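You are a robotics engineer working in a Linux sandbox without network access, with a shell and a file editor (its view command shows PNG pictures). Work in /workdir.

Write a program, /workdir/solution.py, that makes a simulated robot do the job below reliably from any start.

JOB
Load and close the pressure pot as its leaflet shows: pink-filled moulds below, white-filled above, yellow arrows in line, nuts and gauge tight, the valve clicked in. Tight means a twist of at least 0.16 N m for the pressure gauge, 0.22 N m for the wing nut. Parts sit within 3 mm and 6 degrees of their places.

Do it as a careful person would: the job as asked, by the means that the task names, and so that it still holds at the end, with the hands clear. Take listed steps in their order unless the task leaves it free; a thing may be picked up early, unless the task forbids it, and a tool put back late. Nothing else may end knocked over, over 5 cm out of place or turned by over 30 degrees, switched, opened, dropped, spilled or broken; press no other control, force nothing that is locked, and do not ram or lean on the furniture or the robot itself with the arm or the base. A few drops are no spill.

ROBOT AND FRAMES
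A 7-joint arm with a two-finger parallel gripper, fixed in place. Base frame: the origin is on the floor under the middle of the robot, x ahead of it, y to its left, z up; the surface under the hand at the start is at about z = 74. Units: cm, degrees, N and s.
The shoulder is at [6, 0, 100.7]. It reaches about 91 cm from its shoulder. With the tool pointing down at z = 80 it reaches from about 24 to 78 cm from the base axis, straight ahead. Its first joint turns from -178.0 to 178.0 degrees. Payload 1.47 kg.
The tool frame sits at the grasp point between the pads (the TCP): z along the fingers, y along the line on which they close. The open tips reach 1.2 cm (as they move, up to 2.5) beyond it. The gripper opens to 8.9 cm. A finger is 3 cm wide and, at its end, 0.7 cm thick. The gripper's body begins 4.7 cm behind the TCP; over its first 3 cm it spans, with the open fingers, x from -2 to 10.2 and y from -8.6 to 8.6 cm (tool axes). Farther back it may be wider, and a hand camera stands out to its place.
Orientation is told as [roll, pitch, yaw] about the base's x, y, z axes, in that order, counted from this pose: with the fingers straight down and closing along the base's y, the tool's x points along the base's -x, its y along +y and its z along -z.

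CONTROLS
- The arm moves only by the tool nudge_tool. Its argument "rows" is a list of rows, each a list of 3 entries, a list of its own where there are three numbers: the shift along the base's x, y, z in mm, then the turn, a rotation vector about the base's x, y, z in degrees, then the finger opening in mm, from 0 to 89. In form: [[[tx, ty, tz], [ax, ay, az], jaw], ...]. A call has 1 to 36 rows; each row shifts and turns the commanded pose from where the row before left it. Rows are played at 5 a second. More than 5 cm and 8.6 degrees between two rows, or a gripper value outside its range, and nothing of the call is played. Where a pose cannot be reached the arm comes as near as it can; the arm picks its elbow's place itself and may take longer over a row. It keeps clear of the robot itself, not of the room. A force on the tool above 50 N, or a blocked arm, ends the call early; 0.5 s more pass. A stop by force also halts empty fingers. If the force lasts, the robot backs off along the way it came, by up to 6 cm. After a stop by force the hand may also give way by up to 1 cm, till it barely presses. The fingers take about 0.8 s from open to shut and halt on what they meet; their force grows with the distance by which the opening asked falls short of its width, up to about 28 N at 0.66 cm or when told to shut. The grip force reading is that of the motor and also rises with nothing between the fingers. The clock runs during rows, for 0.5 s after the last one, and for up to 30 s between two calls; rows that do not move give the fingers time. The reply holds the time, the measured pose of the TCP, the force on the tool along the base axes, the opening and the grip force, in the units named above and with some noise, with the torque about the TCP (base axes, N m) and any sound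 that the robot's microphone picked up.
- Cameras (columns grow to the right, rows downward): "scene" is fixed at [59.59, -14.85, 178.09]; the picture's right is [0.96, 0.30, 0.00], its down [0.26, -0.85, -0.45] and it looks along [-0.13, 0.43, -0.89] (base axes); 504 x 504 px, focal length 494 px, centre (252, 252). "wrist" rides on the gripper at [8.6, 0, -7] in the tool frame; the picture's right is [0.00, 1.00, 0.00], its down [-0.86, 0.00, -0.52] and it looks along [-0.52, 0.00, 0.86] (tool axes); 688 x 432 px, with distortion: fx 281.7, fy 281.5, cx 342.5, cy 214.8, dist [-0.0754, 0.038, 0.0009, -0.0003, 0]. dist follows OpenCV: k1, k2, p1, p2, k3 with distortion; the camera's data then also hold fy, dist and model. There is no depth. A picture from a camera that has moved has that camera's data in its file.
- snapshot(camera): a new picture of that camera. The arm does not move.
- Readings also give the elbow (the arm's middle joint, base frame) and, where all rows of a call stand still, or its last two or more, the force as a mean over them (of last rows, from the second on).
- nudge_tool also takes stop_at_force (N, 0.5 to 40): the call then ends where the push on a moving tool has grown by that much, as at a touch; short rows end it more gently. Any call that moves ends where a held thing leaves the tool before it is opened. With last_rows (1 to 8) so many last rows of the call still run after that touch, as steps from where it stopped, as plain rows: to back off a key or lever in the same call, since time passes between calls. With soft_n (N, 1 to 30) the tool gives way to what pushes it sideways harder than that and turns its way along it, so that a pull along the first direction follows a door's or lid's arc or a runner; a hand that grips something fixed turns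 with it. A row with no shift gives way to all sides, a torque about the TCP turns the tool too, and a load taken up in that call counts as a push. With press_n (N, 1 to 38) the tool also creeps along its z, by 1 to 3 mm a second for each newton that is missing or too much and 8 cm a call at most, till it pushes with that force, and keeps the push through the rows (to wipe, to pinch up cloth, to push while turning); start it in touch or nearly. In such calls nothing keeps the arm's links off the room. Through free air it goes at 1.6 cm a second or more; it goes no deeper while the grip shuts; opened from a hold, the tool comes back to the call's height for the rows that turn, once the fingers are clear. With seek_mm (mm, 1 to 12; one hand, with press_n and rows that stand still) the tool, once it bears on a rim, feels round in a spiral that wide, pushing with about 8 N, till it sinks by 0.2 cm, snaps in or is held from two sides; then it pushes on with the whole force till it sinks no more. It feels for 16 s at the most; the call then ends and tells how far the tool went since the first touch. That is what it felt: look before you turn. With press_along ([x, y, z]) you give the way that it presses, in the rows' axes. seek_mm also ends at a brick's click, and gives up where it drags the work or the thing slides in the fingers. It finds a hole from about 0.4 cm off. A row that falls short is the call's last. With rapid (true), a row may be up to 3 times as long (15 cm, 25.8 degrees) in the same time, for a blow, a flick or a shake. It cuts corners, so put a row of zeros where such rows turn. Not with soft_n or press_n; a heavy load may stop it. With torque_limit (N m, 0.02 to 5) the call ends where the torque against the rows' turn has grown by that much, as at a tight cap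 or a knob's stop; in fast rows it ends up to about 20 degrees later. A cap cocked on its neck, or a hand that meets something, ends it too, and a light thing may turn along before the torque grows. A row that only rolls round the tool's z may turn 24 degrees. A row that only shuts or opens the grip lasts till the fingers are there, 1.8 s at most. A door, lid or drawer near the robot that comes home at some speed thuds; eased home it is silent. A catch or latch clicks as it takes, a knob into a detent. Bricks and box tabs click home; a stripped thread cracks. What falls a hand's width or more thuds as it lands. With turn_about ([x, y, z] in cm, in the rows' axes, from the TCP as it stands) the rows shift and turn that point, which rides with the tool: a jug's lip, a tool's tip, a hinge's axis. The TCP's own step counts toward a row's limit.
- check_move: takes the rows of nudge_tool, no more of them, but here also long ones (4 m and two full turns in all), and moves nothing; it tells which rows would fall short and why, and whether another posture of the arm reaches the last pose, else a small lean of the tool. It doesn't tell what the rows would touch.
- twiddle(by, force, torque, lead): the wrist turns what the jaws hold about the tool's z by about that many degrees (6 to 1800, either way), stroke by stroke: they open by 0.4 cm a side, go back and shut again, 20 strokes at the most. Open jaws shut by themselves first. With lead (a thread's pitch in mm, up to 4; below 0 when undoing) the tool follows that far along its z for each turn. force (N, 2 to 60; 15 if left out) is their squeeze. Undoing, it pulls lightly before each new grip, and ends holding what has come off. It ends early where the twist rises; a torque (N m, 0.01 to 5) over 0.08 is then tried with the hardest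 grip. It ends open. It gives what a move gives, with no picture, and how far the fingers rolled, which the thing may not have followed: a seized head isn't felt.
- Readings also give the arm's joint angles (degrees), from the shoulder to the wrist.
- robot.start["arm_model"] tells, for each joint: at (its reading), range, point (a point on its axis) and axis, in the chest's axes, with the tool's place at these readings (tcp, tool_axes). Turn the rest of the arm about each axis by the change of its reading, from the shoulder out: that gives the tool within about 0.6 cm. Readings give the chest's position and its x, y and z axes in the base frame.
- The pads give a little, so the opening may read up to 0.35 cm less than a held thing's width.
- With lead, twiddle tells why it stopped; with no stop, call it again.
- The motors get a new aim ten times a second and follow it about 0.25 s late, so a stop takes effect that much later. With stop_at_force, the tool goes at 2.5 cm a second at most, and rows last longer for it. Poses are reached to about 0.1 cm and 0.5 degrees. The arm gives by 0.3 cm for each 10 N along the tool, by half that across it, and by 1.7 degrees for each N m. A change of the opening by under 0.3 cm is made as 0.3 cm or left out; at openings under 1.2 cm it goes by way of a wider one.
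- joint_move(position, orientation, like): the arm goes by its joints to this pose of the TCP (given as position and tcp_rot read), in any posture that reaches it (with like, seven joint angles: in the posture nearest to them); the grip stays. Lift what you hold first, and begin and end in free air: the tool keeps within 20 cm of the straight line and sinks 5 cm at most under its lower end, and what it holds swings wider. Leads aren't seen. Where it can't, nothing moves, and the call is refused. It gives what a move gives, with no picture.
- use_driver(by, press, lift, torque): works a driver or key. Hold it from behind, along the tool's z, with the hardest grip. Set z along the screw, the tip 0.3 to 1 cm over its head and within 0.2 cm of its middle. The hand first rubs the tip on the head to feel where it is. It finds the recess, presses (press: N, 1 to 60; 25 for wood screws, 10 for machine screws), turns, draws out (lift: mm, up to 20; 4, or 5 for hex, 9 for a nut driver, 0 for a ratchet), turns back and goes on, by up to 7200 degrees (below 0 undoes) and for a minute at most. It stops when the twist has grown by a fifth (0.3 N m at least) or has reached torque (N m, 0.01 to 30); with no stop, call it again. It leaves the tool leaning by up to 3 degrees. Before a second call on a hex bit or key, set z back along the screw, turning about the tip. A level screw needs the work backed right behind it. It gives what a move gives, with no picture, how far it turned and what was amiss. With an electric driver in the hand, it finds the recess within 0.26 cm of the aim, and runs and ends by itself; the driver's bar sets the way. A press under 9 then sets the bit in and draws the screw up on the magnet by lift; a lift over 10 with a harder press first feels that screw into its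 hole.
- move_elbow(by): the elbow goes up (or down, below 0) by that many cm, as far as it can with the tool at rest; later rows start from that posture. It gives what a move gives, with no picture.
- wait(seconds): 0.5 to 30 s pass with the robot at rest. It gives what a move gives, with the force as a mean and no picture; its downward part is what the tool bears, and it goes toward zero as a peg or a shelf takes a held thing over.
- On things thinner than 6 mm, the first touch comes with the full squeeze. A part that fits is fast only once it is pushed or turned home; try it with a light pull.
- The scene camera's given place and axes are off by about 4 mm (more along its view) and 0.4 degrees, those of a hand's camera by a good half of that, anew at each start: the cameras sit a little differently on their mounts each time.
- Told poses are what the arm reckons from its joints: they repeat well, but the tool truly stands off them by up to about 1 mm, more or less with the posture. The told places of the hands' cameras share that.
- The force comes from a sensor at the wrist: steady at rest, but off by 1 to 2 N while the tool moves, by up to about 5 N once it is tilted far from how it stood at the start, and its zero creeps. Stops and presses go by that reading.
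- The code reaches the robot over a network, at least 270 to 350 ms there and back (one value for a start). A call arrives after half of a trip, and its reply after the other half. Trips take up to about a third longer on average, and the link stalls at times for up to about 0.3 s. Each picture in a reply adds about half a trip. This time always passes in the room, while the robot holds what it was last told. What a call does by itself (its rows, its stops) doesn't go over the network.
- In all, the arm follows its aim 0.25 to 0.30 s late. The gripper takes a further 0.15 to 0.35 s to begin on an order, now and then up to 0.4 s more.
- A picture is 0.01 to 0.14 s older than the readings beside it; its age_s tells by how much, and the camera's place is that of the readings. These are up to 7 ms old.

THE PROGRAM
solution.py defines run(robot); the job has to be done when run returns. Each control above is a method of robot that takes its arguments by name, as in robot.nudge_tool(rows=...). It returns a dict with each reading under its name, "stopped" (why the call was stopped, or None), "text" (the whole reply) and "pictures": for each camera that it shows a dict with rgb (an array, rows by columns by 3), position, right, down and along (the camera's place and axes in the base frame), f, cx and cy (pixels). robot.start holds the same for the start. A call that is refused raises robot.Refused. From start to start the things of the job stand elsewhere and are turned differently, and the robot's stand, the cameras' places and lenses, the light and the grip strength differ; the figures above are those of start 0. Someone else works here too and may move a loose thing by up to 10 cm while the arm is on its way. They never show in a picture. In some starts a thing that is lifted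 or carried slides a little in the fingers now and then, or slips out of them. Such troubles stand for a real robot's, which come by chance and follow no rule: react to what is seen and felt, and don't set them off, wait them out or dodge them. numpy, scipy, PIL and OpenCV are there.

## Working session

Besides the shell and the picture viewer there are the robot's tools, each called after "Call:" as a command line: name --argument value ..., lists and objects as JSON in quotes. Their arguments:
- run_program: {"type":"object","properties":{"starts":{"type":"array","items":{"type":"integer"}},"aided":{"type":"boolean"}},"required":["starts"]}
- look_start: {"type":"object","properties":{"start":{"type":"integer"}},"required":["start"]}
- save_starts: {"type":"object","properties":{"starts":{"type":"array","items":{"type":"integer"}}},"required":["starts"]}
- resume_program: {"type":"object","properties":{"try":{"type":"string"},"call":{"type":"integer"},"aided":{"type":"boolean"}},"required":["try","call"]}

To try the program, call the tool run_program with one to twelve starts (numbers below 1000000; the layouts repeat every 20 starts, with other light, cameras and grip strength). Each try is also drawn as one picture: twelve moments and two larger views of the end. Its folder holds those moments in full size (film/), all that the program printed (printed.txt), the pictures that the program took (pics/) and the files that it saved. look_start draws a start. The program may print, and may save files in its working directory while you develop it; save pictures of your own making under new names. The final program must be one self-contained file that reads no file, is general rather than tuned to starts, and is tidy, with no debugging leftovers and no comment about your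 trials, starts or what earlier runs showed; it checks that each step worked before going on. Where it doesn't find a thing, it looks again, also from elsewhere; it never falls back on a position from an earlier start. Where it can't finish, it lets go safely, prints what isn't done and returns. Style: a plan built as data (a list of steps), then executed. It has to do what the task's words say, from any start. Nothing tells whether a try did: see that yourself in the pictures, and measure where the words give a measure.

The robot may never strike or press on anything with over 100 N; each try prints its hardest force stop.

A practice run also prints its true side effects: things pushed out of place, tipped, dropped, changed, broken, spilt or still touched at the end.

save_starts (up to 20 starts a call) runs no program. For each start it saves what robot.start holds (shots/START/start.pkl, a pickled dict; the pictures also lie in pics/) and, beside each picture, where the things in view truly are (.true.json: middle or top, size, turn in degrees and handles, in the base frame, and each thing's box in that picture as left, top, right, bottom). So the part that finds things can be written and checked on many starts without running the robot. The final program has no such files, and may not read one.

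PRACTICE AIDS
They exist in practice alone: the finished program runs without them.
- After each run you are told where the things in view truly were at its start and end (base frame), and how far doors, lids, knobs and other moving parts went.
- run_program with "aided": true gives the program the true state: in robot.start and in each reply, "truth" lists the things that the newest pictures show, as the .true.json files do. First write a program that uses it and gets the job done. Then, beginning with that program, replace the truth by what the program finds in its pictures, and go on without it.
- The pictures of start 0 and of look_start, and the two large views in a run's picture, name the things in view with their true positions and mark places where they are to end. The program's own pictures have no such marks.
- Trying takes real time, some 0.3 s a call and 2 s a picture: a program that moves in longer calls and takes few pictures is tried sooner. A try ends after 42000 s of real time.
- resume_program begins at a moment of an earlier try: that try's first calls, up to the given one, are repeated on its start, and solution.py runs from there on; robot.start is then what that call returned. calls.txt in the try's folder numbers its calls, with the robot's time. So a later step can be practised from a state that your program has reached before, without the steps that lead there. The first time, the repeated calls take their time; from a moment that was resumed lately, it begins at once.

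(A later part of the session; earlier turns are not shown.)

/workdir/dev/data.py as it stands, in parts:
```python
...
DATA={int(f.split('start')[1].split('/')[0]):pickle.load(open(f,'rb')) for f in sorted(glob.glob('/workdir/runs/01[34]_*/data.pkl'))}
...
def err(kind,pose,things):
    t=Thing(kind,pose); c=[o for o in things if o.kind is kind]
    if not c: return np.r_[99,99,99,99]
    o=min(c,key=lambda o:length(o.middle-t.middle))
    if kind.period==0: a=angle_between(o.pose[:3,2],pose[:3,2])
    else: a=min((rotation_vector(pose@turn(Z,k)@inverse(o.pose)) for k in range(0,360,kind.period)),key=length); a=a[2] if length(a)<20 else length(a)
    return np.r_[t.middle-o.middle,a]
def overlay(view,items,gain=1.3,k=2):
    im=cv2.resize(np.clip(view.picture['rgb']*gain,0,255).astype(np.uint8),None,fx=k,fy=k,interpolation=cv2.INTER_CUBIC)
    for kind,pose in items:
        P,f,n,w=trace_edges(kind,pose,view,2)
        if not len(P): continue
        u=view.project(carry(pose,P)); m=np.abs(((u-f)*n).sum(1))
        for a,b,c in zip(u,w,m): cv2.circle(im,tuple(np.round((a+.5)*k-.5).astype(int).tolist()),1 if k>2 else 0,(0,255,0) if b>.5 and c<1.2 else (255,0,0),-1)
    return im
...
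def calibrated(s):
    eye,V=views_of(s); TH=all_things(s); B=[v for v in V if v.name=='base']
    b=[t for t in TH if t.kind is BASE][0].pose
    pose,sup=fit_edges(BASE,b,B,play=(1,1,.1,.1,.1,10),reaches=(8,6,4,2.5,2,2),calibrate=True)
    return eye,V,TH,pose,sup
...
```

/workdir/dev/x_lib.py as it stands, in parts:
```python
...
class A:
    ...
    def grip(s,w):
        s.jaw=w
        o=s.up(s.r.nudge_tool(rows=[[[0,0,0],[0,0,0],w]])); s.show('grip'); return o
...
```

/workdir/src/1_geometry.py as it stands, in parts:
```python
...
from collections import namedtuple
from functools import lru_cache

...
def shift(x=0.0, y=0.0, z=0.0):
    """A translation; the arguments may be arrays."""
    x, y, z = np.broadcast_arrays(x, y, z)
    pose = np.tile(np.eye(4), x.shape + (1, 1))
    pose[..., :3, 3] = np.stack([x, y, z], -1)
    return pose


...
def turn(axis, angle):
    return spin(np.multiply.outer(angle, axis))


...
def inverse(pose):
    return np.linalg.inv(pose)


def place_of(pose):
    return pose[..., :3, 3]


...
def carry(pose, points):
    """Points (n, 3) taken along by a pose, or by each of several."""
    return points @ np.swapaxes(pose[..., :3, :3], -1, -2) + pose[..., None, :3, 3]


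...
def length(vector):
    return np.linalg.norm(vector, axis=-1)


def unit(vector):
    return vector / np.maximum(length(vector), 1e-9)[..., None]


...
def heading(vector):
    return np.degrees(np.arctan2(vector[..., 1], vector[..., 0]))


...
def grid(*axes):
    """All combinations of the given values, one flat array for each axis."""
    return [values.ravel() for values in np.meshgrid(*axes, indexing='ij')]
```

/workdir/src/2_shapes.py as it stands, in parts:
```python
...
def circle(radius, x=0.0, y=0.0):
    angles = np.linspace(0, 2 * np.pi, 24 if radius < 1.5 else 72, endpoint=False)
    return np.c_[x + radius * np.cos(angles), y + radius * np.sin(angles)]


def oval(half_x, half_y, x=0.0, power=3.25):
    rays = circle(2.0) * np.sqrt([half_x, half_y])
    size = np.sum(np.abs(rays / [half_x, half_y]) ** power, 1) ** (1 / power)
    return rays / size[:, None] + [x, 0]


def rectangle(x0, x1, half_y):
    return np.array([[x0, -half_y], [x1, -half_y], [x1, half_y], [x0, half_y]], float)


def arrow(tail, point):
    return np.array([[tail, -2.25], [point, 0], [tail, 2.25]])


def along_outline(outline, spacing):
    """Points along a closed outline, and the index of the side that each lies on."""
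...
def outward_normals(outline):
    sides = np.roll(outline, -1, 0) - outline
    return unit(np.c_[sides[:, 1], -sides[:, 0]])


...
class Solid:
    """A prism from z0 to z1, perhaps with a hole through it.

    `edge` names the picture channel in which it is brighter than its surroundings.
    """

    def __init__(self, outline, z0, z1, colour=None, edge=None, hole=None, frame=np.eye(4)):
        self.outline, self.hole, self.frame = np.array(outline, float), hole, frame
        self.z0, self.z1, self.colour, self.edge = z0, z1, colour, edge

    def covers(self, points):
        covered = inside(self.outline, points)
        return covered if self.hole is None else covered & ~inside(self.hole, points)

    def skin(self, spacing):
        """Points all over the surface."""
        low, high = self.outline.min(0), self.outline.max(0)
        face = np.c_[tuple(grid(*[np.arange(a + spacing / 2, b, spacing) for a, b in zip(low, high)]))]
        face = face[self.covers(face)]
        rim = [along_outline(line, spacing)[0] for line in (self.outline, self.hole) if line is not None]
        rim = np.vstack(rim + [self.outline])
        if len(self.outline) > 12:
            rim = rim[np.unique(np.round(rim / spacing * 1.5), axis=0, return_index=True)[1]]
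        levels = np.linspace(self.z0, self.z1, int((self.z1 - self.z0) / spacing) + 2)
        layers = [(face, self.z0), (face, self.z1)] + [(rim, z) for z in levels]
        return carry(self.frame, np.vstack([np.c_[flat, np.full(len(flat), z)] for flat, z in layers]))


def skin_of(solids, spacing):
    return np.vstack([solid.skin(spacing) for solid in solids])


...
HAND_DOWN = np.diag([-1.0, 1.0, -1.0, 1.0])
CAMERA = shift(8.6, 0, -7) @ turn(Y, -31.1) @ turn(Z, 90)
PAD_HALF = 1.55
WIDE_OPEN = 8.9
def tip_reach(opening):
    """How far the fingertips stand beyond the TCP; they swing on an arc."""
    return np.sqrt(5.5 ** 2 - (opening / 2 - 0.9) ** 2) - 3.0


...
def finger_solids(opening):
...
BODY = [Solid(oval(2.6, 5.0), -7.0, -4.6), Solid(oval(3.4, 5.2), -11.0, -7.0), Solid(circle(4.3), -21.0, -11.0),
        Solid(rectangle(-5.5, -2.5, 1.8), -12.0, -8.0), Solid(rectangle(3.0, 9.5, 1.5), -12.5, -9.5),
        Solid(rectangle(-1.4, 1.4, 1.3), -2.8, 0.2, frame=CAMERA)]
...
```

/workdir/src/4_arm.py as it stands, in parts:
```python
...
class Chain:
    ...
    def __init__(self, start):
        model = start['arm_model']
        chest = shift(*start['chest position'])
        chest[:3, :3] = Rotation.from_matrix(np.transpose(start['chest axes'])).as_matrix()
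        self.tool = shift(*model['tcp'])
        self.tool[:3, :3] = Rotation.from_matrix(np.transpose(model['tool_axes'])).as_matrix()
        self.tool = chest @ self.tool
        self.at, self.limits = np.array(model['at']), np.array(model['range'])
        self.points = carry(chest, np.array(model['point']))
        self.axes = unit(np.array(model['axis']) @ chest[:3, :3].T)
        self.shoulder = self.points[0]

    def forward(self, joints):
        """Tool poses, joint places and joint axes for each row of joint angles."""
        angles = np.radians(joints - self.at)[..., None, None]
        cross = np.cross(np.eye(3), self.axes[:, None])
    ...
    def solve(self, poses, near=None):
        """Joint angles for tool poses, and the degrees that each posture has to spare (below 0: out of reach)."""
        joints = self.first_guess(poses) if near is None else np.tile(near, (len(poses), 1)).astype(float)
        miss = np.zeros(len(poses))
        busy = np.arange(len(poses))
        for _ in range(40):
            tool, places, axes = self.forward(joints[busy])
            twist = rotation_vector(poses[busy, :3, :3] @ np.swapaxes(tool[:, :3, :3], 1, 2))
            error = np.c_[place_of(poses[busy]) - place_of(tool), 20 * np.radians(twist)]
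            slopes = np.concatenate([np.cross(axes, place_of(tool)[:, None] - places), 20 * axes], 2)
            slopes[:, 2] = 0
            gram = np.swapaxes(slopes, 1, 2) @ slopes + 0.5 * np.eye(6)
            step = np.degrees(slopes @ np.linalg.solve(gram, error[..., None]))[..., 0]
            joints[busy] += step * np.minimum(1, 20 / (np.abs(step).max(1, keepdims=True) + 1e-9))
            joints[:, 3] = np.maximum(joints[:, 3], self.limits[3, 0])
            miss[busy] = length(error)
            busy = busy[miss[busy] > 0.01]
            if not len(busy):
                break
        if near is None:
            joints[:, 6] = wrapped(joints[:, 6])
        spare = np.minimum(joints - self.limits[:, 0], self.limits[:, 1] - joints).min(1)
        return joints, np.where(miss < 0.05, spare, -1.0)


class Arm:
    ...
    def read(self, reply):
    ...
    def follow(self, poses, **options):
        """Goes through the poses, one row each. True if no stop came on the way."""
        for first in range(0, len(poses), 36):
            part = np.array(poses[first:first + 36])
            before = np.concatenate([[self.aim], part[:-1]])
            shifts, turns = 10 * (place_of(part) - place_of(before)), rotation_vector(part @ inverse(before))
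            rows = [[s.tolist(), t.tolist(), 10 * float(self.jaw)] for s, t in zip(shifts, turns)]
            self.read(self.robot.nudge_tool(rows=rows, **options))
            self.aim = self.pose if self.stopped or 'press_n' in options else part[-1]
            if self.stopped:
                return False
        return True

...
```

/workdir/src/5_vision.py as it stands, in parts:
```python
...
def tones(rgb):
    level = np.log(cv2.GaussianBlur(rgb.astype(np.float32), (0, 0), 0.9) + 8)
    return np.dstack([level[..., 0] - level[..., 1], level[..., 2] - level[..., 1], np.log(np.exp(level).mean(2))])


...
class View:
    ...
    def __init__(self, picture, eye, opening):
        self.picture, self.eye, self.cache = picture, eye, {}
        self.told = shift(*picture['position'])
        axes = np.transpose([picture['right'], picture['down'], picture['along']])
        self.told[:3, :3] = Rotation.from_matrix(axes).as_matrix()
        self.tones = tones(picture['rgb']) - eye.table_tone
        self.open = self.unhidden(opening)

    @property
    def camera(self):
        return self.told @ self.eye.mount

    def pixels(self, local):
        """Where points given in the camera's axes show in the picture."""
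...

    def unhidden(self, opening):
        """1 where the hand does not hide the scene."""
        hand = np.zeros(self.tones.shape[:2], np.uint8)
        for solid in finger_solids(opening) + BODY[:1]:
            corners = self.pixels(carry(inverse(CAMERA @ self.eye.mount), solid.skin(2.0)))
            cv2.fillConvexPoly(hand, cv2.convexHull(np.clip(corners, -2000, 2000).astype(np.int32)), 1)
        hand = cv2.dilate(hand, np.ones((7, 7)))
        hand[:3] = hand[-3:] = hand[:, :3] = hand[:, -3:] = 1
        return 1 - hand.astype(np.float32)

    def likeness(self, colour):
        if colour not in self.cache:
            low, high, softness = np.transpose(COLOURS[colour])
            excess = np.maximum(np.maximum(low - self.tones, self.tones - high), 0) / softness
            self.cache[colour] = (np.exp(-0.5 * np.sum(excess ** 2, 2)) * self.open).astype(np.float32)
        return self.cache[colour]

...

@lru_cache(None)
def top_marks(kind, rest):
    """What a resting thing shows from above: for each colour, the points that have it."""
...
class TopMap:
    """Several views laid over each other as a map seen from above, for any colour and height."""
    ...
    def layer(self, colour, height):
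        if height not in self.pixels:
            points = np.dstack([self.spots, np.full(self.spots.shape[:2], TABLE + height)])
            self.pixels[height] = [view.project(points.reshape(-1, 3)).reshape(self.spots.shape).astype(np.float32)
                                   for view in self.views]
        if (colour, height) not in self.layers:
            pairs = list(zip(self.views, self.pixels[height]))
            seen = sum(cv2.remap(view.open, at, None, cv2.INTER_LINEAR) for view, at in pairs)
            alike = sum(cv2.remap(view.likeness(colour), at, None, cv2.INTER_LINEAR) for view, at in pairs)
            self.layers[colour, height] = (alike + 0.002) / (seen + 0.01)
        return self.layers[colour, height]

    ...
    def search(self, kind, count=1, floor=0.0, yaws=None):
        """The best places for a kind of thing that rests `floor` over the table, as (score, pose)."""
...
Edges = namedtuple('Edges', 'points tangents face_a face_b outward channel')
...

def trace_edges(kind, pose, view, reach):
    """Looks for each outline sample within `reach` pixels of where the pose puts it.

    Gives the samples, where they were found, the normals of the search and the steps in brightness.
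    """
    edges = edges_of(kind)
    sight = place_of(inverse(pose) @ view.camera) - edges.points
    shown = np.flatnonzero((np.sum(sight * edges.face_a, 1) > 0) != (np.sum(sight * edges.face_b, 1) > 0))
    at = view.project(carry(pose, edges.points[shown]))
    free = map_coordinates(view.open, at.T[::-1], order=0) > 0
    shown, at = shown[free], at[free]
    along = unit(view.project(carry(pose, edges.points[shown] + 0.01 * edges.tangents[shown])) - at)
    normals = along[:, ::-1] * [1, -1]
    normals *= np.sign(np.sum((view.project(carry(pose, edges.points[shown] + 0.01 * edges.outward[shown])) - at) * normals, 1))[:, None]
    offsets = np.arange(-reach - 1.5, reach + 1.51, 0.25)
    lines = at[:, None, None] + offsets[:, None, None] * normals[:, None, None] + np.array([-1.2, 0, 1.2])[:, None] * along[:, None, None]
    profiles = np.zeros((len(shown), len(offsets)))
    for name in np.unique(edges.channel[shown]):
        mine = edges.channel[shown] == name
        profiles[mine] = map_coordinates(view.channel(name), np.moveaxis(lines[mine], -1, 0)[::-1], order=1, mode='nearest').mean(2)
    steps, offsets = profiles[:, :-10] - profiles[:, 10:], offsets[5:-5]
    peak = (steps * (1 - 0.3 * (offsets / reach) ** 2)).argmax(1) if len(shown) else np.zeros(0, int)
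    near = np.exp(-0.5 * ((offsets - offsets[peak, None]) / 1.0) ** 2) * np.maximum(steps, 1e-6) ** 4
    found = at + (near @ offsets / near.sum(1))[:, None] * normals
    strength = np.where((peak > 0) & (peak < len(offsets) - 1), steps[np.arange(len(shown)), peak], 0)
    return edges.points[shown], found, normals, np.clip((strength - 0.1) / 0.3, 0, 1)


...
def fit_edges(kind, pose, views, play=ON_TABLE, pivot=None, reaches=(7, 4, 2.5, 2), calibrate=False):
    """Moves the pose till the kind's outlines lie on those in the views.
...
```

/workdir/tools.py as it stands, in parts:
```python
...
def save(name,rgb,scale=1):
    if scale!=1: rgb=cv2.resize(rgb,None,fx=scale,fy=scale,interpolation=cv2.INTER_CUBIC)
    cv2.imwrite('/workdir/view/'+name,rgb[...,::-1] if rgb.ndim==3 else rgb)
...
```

```bash
cd /workdir; grep -n "grip(\|def run" runs/007*/solution.py | sed -n '2,30p' | cut -c1-200; python3 - <<'E'
s=open('src/2_shapes.py').read()
s=s.replace('''    `edge` names the picture channel in which it is brighter than its surroundings.
    """

    def __init__(self, outline, z0, z1, colour=None, edge=None, hole=None, frame=np.eye(4)):
        self.outline, self.hole, self.frame = np.array(outline, float), hole, frame
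        self.z0, self.z1, self.colour, self.edge = z0, z1, colour, edge
''','''    `edge` names the picture channel in which it is brighter than its surroundings;
    `flat` says that only its top face shows so.
    """

    def __init__(self, outline, z0, z1, colour=None, edge=None, hole=None, flat=False, frame=np.eye(4)):
        self.outline, self.hole, self.frame = np.array(outline, float), hole, frame
        self.z0, self.z1, self.colour, self.edge, self.flat = z0, z1, colour, edge, flat or z1 - z0 < 0.05
''')
open('src/2_shapes.py','w').write(s)
s=open('src/5_vision.py').read()
a=s.index("@lru_cache(None)\ndef edges_of"); b=s.index("def trace_edges")
s=s[:a]+'''def solid_edges(solid, spacing):
    """Groups of (points, tangent, one face's normal, the other's, outward direction) along a solid's edges."""
    for line, sign in ((solid.outline, 1), (solid.hole, -1)):
        if line is None:
            continue
        normals = np.c_[sign * outward_normals(line), np.zeros(len(line))]
        flat, side = along_outline(line, spacing)
        top, bottom = (np.c_[flat, np.full(len(flat), z)] for z in (solid.z1, solid.z0))
        wall, run = normals[side], np.cross(Z, normals[side])
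        if solid.flat:
            yield top, run, Z, 0 * Z, wall
        elif sign < 0:
            yield top, run, -wall, 0 * Z, wall
            yield bottom, run, wall, 0 * Z, wall
        else:
            yield top, run, Z, wall, wall + Z
            yield bottom, run, -Z, wall, wall - Z
            before = np.roll(normals, 1, 0)
            for z in np.arange(solid.z0 + 0.15, solid.z1 - 0.1, spacing):
                yield np.c_[line, np.full(len(line), z)], Z, before, normals, before + normals


@lru_cache(None)
def edges_of(kind):
    """Samples of a kind's edges. One shows as an outline where just one of its two faces looks at the camera."""
    pieces = []
    for solid in (solid for solid in kind.solids if solid.edge):
        for points, *directions in solid_edges(solid, min(0.6, kind.radius / 12)):
            directions = [np.broadcast_to(d, points.shape) @ solid.frame[:3, :3].T for d in directions]
            points = carry(solid.frame, points)
            bare = np.ones(len(points), bool)
            for other in (other for other in kind.solids if other is not solid and other.colour == solid.colour):
                beside = carry(inverse(other.frame), points + 0.08 * unit(directions[-1]))
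                bare &= ~(other.covers(beside[:, :2]) & (beside[:, 2] > other.z0) & (beside[:, 2] < other.z1))
            pieces.append([field[bare] for field in (points, *directions, np.full(len(points), solid.edge))])
    return Edges(*map(np.concatenate, zip(*pieces)))


'''+s[b:]
a=s.index("    def unhidden(self"); b=s.index("    def likeness(")
s=s[:a]+'''    def hide(self, solids, pose):
        """Leaves out the pixels that the solids cover; the pose is given in the camera's axes."""
        covered = np.zeros(self.open.shape, np.uint8)
        for solid in solids:
            corners = self.pixels(carry(pose, solid.skin(2.0)))
            cv2.fillConvexPoly(covered, cv2.convexHull(np.clip(corners, -2000, 2000).astype(np.int32)), 1)
        self.open = self.open * (1 - cv2.dilate(covered, np.ones((5, 5))))

    def without(self, things):
        view = copy(self)
        for thing in things:
            view.hide(thing.kind.solids, inverse(self.camera) @ thing.pose)
        return view

'''+s[b:]
s=s.replace("        self.open = self.unhidden(opening)\n","""        self.open = np.pad(np.ones(np.subtract(self.tones.shape[:2], 6), np.float32), 3)
        self.hide(finger_solids(opening) + BODY[:1], inverse(CAMERA @ eye.mount))
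""")
s=s.replace("(np.exp(-0.5 * np.sum(excess ** 2, 2)) * self.open).astype(np.float32)","np.exp(-0.5 * np.sum(excess ** 2, 2)).astype(np.float32)")
s=s.replace("cv2.remap(view.likeness(colour), at","cv2.remap(view.likeness(colour) * view.open, at")
open('src/5_vision.py','w').write(s)
s=open('src/1_geometry.py').read()
s=s.replace("from functools","from copy import copy\nfrom functools")
open('src/1_geometry.py','w').write(s)
s=open('src/4_arm.py').read()
s=s.replace("""        self.shoulder = self.points[0]
""","""        self.shoulder = self.points[0]
        bends = np.tile(self.at, (180, 1))
        bends[:, 3] = np.linspace(*self.limits[3], 180)
        self.limits[3, 0] = bends[length(self.forward(bends)[1][:, 5] - self.shoulder).argmax(), 3]
""")
s=s.replace("joints[:, 3] = np.maximum(joints[:, 3], self.limits[3, 0])","joints[:, 3] = np.maximum(joints[:, 3], self.limits[3, 0] + 3)")
s=s.replace("rows = [[s.tolist(), t.tolist(), 10","rows = [[s.round(4).tolist(), t.round(5).tolist(), 10")
open('src/4_arm.py','w').write(s)
E
cat > src/3_parts.py <<'E'
# ---------------------------------------------------------------- the parts

Grip = namedtuple('Grip', 'pose width opening squeeze cost final')
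"""A way to hold a part: the tool's pose in the part's frame, the jaws' openings, and whether it serves to fit it."""

UPRIGHT = np.eye(4)
ALL_ROUND = range(0, 360, 15)


def pinches(point, width, opening, yaws, tilts, reach, rest=UPRIGHT, squeeze=0.0, cost=0.0, final=True, offset=0.0):
    """Grips from above on a resting part, with the fingertips `reach` lower than the pinched point.

    At yaw 0 the jaws close along y; a tilt above 0 leans the hand so that its camera comes on top.
    """
    grips = []
    for yaw, tilt in zip(*grid(yaws, tilts)):
        sine, cosine = abs(np.sin(np.radians(tilt))), np.cos(np.radians(tilt))
        depth = min(reach / (sine + cosine), PAD_HALF)
        on_pad = shift(np.sign(tilt) * (PAD_HALF - depth) + offset, 0, depth - tip_reach(width))
        pose = inverse(rest) @ shift(*point) @ turn(Z, yaw) @ turn(Y, tilt) @ HAND_DOWN @ on_pad
        grips.append(Grip(pose, width, opening, squeeze, cost + abs(tilt) / (60 if tilt > 0 else 40), final))
    return grips


def wall_pinches(radius, height, width, opening, reach):
    grips = pinches((0, radius, height), width, opening, (0, 180), (0, 20, 40), reach)
    return [grip._replace(pose=turn(Z, yaw) @ grip.pose, final=grip.cost < 0.5) for yaw in ALL_ROUND for grip in grips]


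class Kind:
    """A kind of thing. Its origin is the middle of its underside as assembled, with z up.

    `rests` are the ways in which it may lie on the table, `stages` those in which it can be put down,
    and `period` is the turn about z after which it is the same again (0: any).
    """

    def __init__(self, name, solids, grips=(), period=360, rests=(UPRIGHT,), stages=None):
        self.name, self.solids, self.grips, self.period = name, solids, grips, period
        self.rests, self.stages = rests, stages or rests
        self.skin = skin_of(solids, 0.15)
        self.rough_skin = skin_of(solids, 0.7)
        self.middle = (self.skin.min(0) + self.skin.max(0)) / 2
        self.radius = length(self.skin - self.middle).max()


STUDS = [(5.8, 7.8), (-5.8, -7.8), (-5.8, 7.8), (5.8, -7.8)]
PLATE_TOP, DISC_TOP, STUD_TOP, SHELF_TOP, LID_TOP, PORT_TOP = 1.05, 1.72, 10.8, 3.0, 0.5, 1.95
TRAY_X, PORT_Y = 3.3, 4.6
LEGS = [(x, y) for x in (1.6, -1.6) for y in (5.7, -5.7)]


def tray_rims(z):
    return [Solid(oval(2.36, 4.56, x), z, z + 0.3, 'black', 'dark', oval(2.1, 4.3, x)) for x in (TRAY_X, -TRAY_X)]


def lying(height):
    return shift(z=height) @ turn(X, 90)


def mould_kind(fill):
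    across = dict(width=3.85, opening=4.7, yaws=(90, 270), squeeze=3.45)
    return Kind(
        fill + '-filled mould',
        [Solid(oval(1.92, 4.1), 0, 1.6, 'magenta', 'magenta')]
        + [Solid(circle(1.42, 0, y), 1.58, 1.61, fill, 'green') for y in (1.9, -1.9)],
        [grip for y in (0, 2.5, -2.5) for grip in pinches((0, y, 1.1), tilts=(0, 15, 30), reach=0.6, cost=abs(y) / 5, **across)]
        + pinches((0, 0, 1.0), tilts=(-25, 30, 45), reach=0.8, final=False, **across)
        + pinches((0, 0, 1.0), 8.25, WIDE_OPEN, (0, 180), (0, 20, 40), 0.8, squeeze=7.8, cost=2, final=False), 180)


BASE = Kind(
    'base',
    [Solid(rectangle(-8, 9.2, 9.2), 0, PLATE_TOP, 'blue', 'blue', flat=True),
     Solid(arrow(7.76, 9.17), PLATE_TOP, PLATE_TOP + 0.02, 'yellow', 'yellow'),
     Solid(circle(6.9), PLATE_TOP, DISC_TOP, 'grey')] + tray_rims(DISC_TOP)
    + [Solid(circle(0.74, x, y), DISC_TOP, DISC_TOP + 0.3, 'black', 'dark', circle(0.44, x, y)) for x, y in LEGS]
    + [Solid(circle(0.4, x, y), PLATE_TOP, STUD_TOP) for x, y in STUDS])
PINK_MOULD, WHITE_MOULD = mould_kind('pink'), mould_kind('white')
SHELF = Kind(
    'shelf',
    [Solid(circle(6.6), SHELF_TOP - 0.3, SHELF_TOP, 'white', 'blue', flat=True),
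     Solid(circle(0.62), SHELF_TOP, 5.7, 'black', 'dark')] + tray_rims(SHELF_TOP)
    + [Solid(circle(0.35, x, y), 0, SHELF_TOP - 0.3) for x, y in LEGS],
    pinches((0, 0, 4.9), 1.25, 3.0, ALL_ROUND, (0, 15, 30), 1.2), 180)
BARREL = Kind(
    'barrel', [Solid(circle(7.6), 0, 7.5, 'glass', 'glass', circle(7.0))], wall_pinches(7.25, 6.6, 0.72, 2.2, 1.0), 0)
SEAL = Kind(
    'seal', [Solid(circle(8.2), 0, 1.08, 'red', 'red', circle(6.88), flat=True)], wall_pinches(7.5, 0.7, 1.42, 2.8, 0.55), 0)
LID = Kind(
    'lid',
    [Solid(rectangle(-8, 8, 9.2), 0, LID_TOP, 'blue', 'blue', flat=True),
     Solid(arrow(6.52, 7.93), LID_TOP, LID_TOP + 0.02, 'yellow', 'yellow'),
     Solid(circle(1.18), LID_TOP, 2.8, 'black', 'yellow')]
    + [Solid(circle(0.9, 0, y), LID_TOP, PORT_TOP, 'brass', 'yellow', circle(0.38, 0, y), True) for y in (PORT_Y, -PORT_Y)]
    + [Solid(circle(0.48, x, y), LID_TOP - 0.02, LID_TOP, None, 'yellow') for x, y in STUDS],
    pinches((0, 0, 2.0), 2.37, 3.8, ALL_ROUND, (0, 15, 30), 1.2))
WING = np.array([(0.75, 0.3), (1.65, 0.75), (1.9, 1.85), (1.7, 2.15), (1.1, 2.2), (0.72, 1.2)])
NUT_FLAT, VALVE_FLAT, GAUGE_FLAT = lying(0.8), lying(1.1), lying(2.1)
NUT = Kind(
    'wing nut',
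    [Solid(circle(0.76), 0, 1.2, 'steel', 'steel')]
    + [Solid(WING, -0.22, 0.22, 'steel', 'steel', frame=turn(Z, yaw) @ turn(X, 90)) for yaw in (0, 180)],
    pinches((0, 0, 0.8), 1.55, 3.0, (0, 180), (0,), 0.55) + pinches((0, 0, 0.8), 1.55, 3.0, (0, 180), (15, 30), 0.6)
    + pinches((0, -1.85, 0.8), 3.8, 5.0, (90, 270), (-25, 0, 20, 35, 48, 60), 0.67, NUT_FLAT, final=False)
    + pinches((0, -1.1, 0.8), 2.2, 3.6, (0, 180), (0,), 0.67, NUT_FLAT, cost=0.7, final=False),
    180, (UPRIGHT, NUT_FLAT))
VALVE = Kind(
    'valve',
    [Solid(circle(0.35), 0, 1.05, 'brass', 'yellow'), Solid(circle(0.86), 1.05, 2.3, 'brass', 'yellow'),
     Solid(circle(1.08), 2.3, 3.85, 'red', 'red')],
    pinches((0, -3.05, 1.1), 2.17, 3.6, (90, 270), (-30, -15, 0, 15, 30, 45, 58), 0.95, VALVE_FLAT)
    + pinches((0, -1.95, 1.1), 3.9, 5.1, (0, 180), (0, 20, 35, 50), 0.95, VALVE_FLAT, cost=0.7, final=False),
    0, (VALVE_FLAT,))
GAUGE = Kind(
    'gauge',
    [Solid(circle(0.35), 0, 0.9, None, 'yellow'), Solid(circle(0.65), 0.9, 1.8, 'brass'),
     Solid(circle(2.1), 1.8, 3.68, 'black', 'dark'), Solid(circle(1.86), 3.68, 3.7, 'white', 'light')],
    pinches((0, 0, 2.9), 4.12, 5.4, ALL_ROUND, (0, 15, 30, 45), 1.0)
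    + pinches((0, -2.75, 2.1), 4.12, 5.4, (90, 270), (-30, -15, 0, 15, 30, 45, 58), 1.1, GAUGE_FLAT, cost=0.3),
    0, (UPRIGHT, GAUGE_FLAT), (GAUGE_FLAT,))
BLOCK = Kind('drilled block', [Solid(rectangle(-6, 6, 2.5), 0, 1.8, 'wood', 'wood')], period=180)
LEAFLET = Kind('leaflet', [Solid(rectangle(0, 30, 21), 0, 0.04, 'white', 'steel', frame=turn(Y, -62))])


class Thing:
    """One thing on the table; `fitted` once it sits in the pot."""

    def __init__(self, kind, pose=None):
        self.kind, self.pose, self.fitted = kind, pose, False

    @property
    def middle(self):
        return carry(self.pose, self.kind.middle[None])[0]


E
dev/v <<'E'
exec(open('dev/data.py').read())
from collections import defaultdict
S=defaultdict(list); ims=[]
for s in DATA:
    eye,V,TH,bp,sup=calibrated(s); SV=[v for v in V if v.name=='survey']
    m=TopMap(SV,(-25,-60),(105,100),0.4)
    out=heading(place_of(bp)-[6,0,0]); sc,lp=m.search(LEAFLET,yaws=out+np.arange(-60,61,3))[0]; lp,ls=fit_edges(LEAFLET,lp,SV)
    blk=[t for t in TH if t.kind is BLOCK][0]
    print(s,round(bp[2,3]-74,2),round(sup,2),'leaf %.2f %.2f'%(sc,ls),place_of(lp).round(1),heading(lp[:3,0]).round(1))
    if s in (1,9): ims.append(overlay(SV[2+(s==9)],[(LEAFLET,lp)],k=1))
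    pickle.dump(lp,open(f'dev/leaf{s}.pkl','wb'))
    for k,n in ((BASE,1),(LID,1),(SHELF,1),(BARREL,1),(SEAL,1),(PINK_MOULD,2),(WHITE_MOULD,2),(NUT,4),(VALVE,1),(GAUGE,1),(BLOCK,1)):
        for sc,p in m.search(k,n+3):
            p,sup=fit_edges(k,p,SV,play=(1,1,.5 if k is GAUGE else 0,0,0,10),reaches=(4,2.5,2)); e=err(k,p,TH); t=Thing(k,p)
            on=[o.kind.name[:4] for o in TH+[Thing(LEAFLET,lp)] if length(carry(o.pose,o.kind.rough_skin)[:,:2]-t.middle[:2]).min()<.7]
            good=length(e[:3])<.6 and (k is VALVE or abs(e[3])<8 or k is GAUGE)
            S[k.name[:5],'T' if good else 'on' if on else 'F'].append((sc,sup,length(e[:2]),abs(e[3])))
for k,v in S.items():
    v=np.array(v); print(k,len(v),'score',np.percentile(v[:,0],[0,50,100]).round(2),'sup',np.percentile(v[:,1],[0,50,100]).round(2),v[:,2:].max(0).round(2) if k[1]=='T' else '')
T.save('a.png',T.grid(ims,2))
E
```

```text
107:def run(robot):
112:        a.travel(p+Z*4,R); a.grip(55); a.fine(p+Z*3,R); a.snap(name+'_pre'); a.fine(p,R); a.grip(35); a.go(p+Z*3); a.snap(name+'_held')
114:        a.travel(p+Z*2,R); a.fine(p+Z*.8,R); a.snap(name+'_over'); a.down(1.2); a.grip(45); a.go(p+Z*6); a.snap(name+'_done'); a.tr(name[:4])
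118:    a.travel(p+Z*4,R); a.grip(30); a.fine(p+Z*3,R); a.snap('shelf_pre'); a.fine(p,R); a.grip(0); a.go(p+Z*3); a.snap('shelf_held')
120:    a.travel(p+Z*3,R,98); a.fine(p+Z*.8,R); a.snap('shelf_over'); a.down(1.2); a.grip(30); a.go(p+Z*6); a.snap('shelf_done'); a.tr('shelf')
124:    a.travel(p+Z*4,R); a.grip(25); a.fine(p+Z*3,R); a.snap('barrel_pre'); a.fine(p,R); a.grip(0); a.go(p+Z*3); a.snap('barrel_held')
126:    a.travel(p+Z*11,R,96); a.fine(p+Z*6,R); a.snap('barrel_high'); a.fine(p+Z*1.5,R); a.snap('barrel_over'); a.down(2); a.grip(20); a.go(p+Z*6); a.snap('barrel_done'); a.tr('barrel')
128:    a.travel(p+Z*4,R); a.grip(35); a.fine(p+Z*3,R); a.snap('seal_pre'); a.fine(p,R); a.grip(0); a.go(p+Z*3); a.snap('seal_held')
130:    a.travel(p+Z*4,R,96); a.fine(p+Z*.6,R); a.snap('seal_over'); a.down(1.8); a.snap('seal_down'); a.grip(28); a.go(p+Z*6); a.snap('seal_done'); a.tr('seal')
132:    a.travel(p+Z*4,R); a.grip(38); a.fine(p+Z*3,R); a.snap('lid_pre'); a.fine(p,R); a.grip(0); a.go(p+Z*3); a.snap('lid_held')
13 0.04 0.99 leaf 0.75 0.88 [68.  52.1 74. ] 40.3
1 0.02 0.99 leaf 0.78 0.89 [73.4 25.1 74. ] -2.0
11 -0.01 0.99 leaf 0.74 0.83 [53.7 54.9 74. ] 45.6
17 0.0 0.99 leaf 0.76 0.75 [72.8 25.3 74. ] 4.2
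18 -0.03 0.99 leaf 0.79 0.79 [59.1 44.5 74. ] 42.0
2 0.0 0.99 leaf 0.79 0.86 [55.3 49.  74. ] 39.6
3 -0.02 0.99 leaf 0.80 0.94 [58.7 54.9 74. ] 40.6
4 0.01 0.99 leaf 0.72 0.74 [74.4 27.7 74. ] -3.7
5 0.02 0.99 leaf 0.81 0.85 [54.4 52.9 74. ] 42.1
7 -0.02 0.99 leaf 0.75 0.86 [73.6 47.3 74. ] 48.5
8 0.0 0.99 leaf 0.71 0.84 [55.  59.5 74. ] 41.3
9 -0.02 0.99 leaf 0.78 0.97 [62.1 46.7 74. ] 46.0
('base', 'T') 12 score [0.73 0.77 0.8 ] sup [0.79 0.9  0.96] [0.19 0.45]
('base', 'on') 31 score [0.26 0.32 0.4 ] sup [0.07 0.14 0.36] 
('lid', 'T') 12 score [0.68 0.76 0.78] sup [0.89 0.93 0.98] [0.2  0.61]
('lid', 'on') 17 score [0.25 0.28 0.42] sup [0.03 0.07 0.22] 
('lid', 'F') 19 score [0.24 0.29 0.36] sup [0.   0.06 0.14] 
('shelf', 'T') 12 score [0.67 0.71 0.76] sup [0.76 0.9  0.94] [0.15 0.54]
('shelf', 'on') 36 score [0.36 0.41 0.47] sup [0.06 0.11 0.35] 
('barre', 'T') 12 score [0.72 0.76 0.85] sup [0.56 0.61 0.68] [0.17 0.  ]
('barre', 'F') 36 score [0.42 0.48 0.53] sup [0.01 0.05 0.1 ] 
('seal', 'T') 12 score [0.69 0.81 0.84] sup [0.79 0.93 0.99] [0.3 0. ]
('seal', 'F') 36 score [0.34 0.35 0.37] sup [0.05 0.08 0.14] 
('pink-', 'T') 24 score [0.54 0.65 0.74] sup [0.58 0.69 0.84] [0.21 1.14]
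('pink-', 'on') 36 score [0.41 0.49 0.54] sup [0.17 0.31 0.43] 
('white', 'T') 24 score [0.5  0.61 0.69] sup [0.72 0.86 0.95] [0.19 1.23]
('white', 'on') 36 score [0.38 0.48 0.51] sup [0.28 0.39 0.53] 
('wing ', 'on') 35 score [0.62 0.65 0.87] sup [0.16 0.32 0.61] 
('wing ', 'T') 44 score [0.8  0.85 0.93] sup [0.56 0.66 0.84] [0.29 7.79]
('valve', 'T') 18 score [0.37 0.72 0.78] sup [0.24 0.7  0.82] [  0.53 178.07]
('valve', 'on') 26 score [0.3  0.38 0.5 ] sup [0.12 0.27 0.39] 
('gauge', 'T') 12 score [0.48 0.68 0.74] sup [0.49 0.74 0.84] [  0.28 177.56]
('gauge', 'on') 25 score [0.38 0.43 0.48] sup [0.08 0.15 0.34] 
('drill', 'T') 12 score [0.63 0.8  0.86] sup [0.64 0.88 1.  ] [0.22 0.41]
('drill', 'on') 23 score [0.47 0.65 0.68] sup [0.08 0.42 0.52] 
('drill', 'F') 13 score [0.5  0.52 0.56] sup [0.1  0.29 0.34] 
('base', 'F') 5 score [0.28 0.29 0.29] sup [0.05 0.1  0.19] 
('wing ', 'F') 5 score [0.65 0.66 0.68] sup [0.24 0.31 0.35] 
('gauge', 'F') 11 score [0.41 0.43 0.52] sup [0.04 0.12 0.15] 
('valve', 'F') 4 score [0.29 0.29 0.29] sup [0. 0. 0.] 
```

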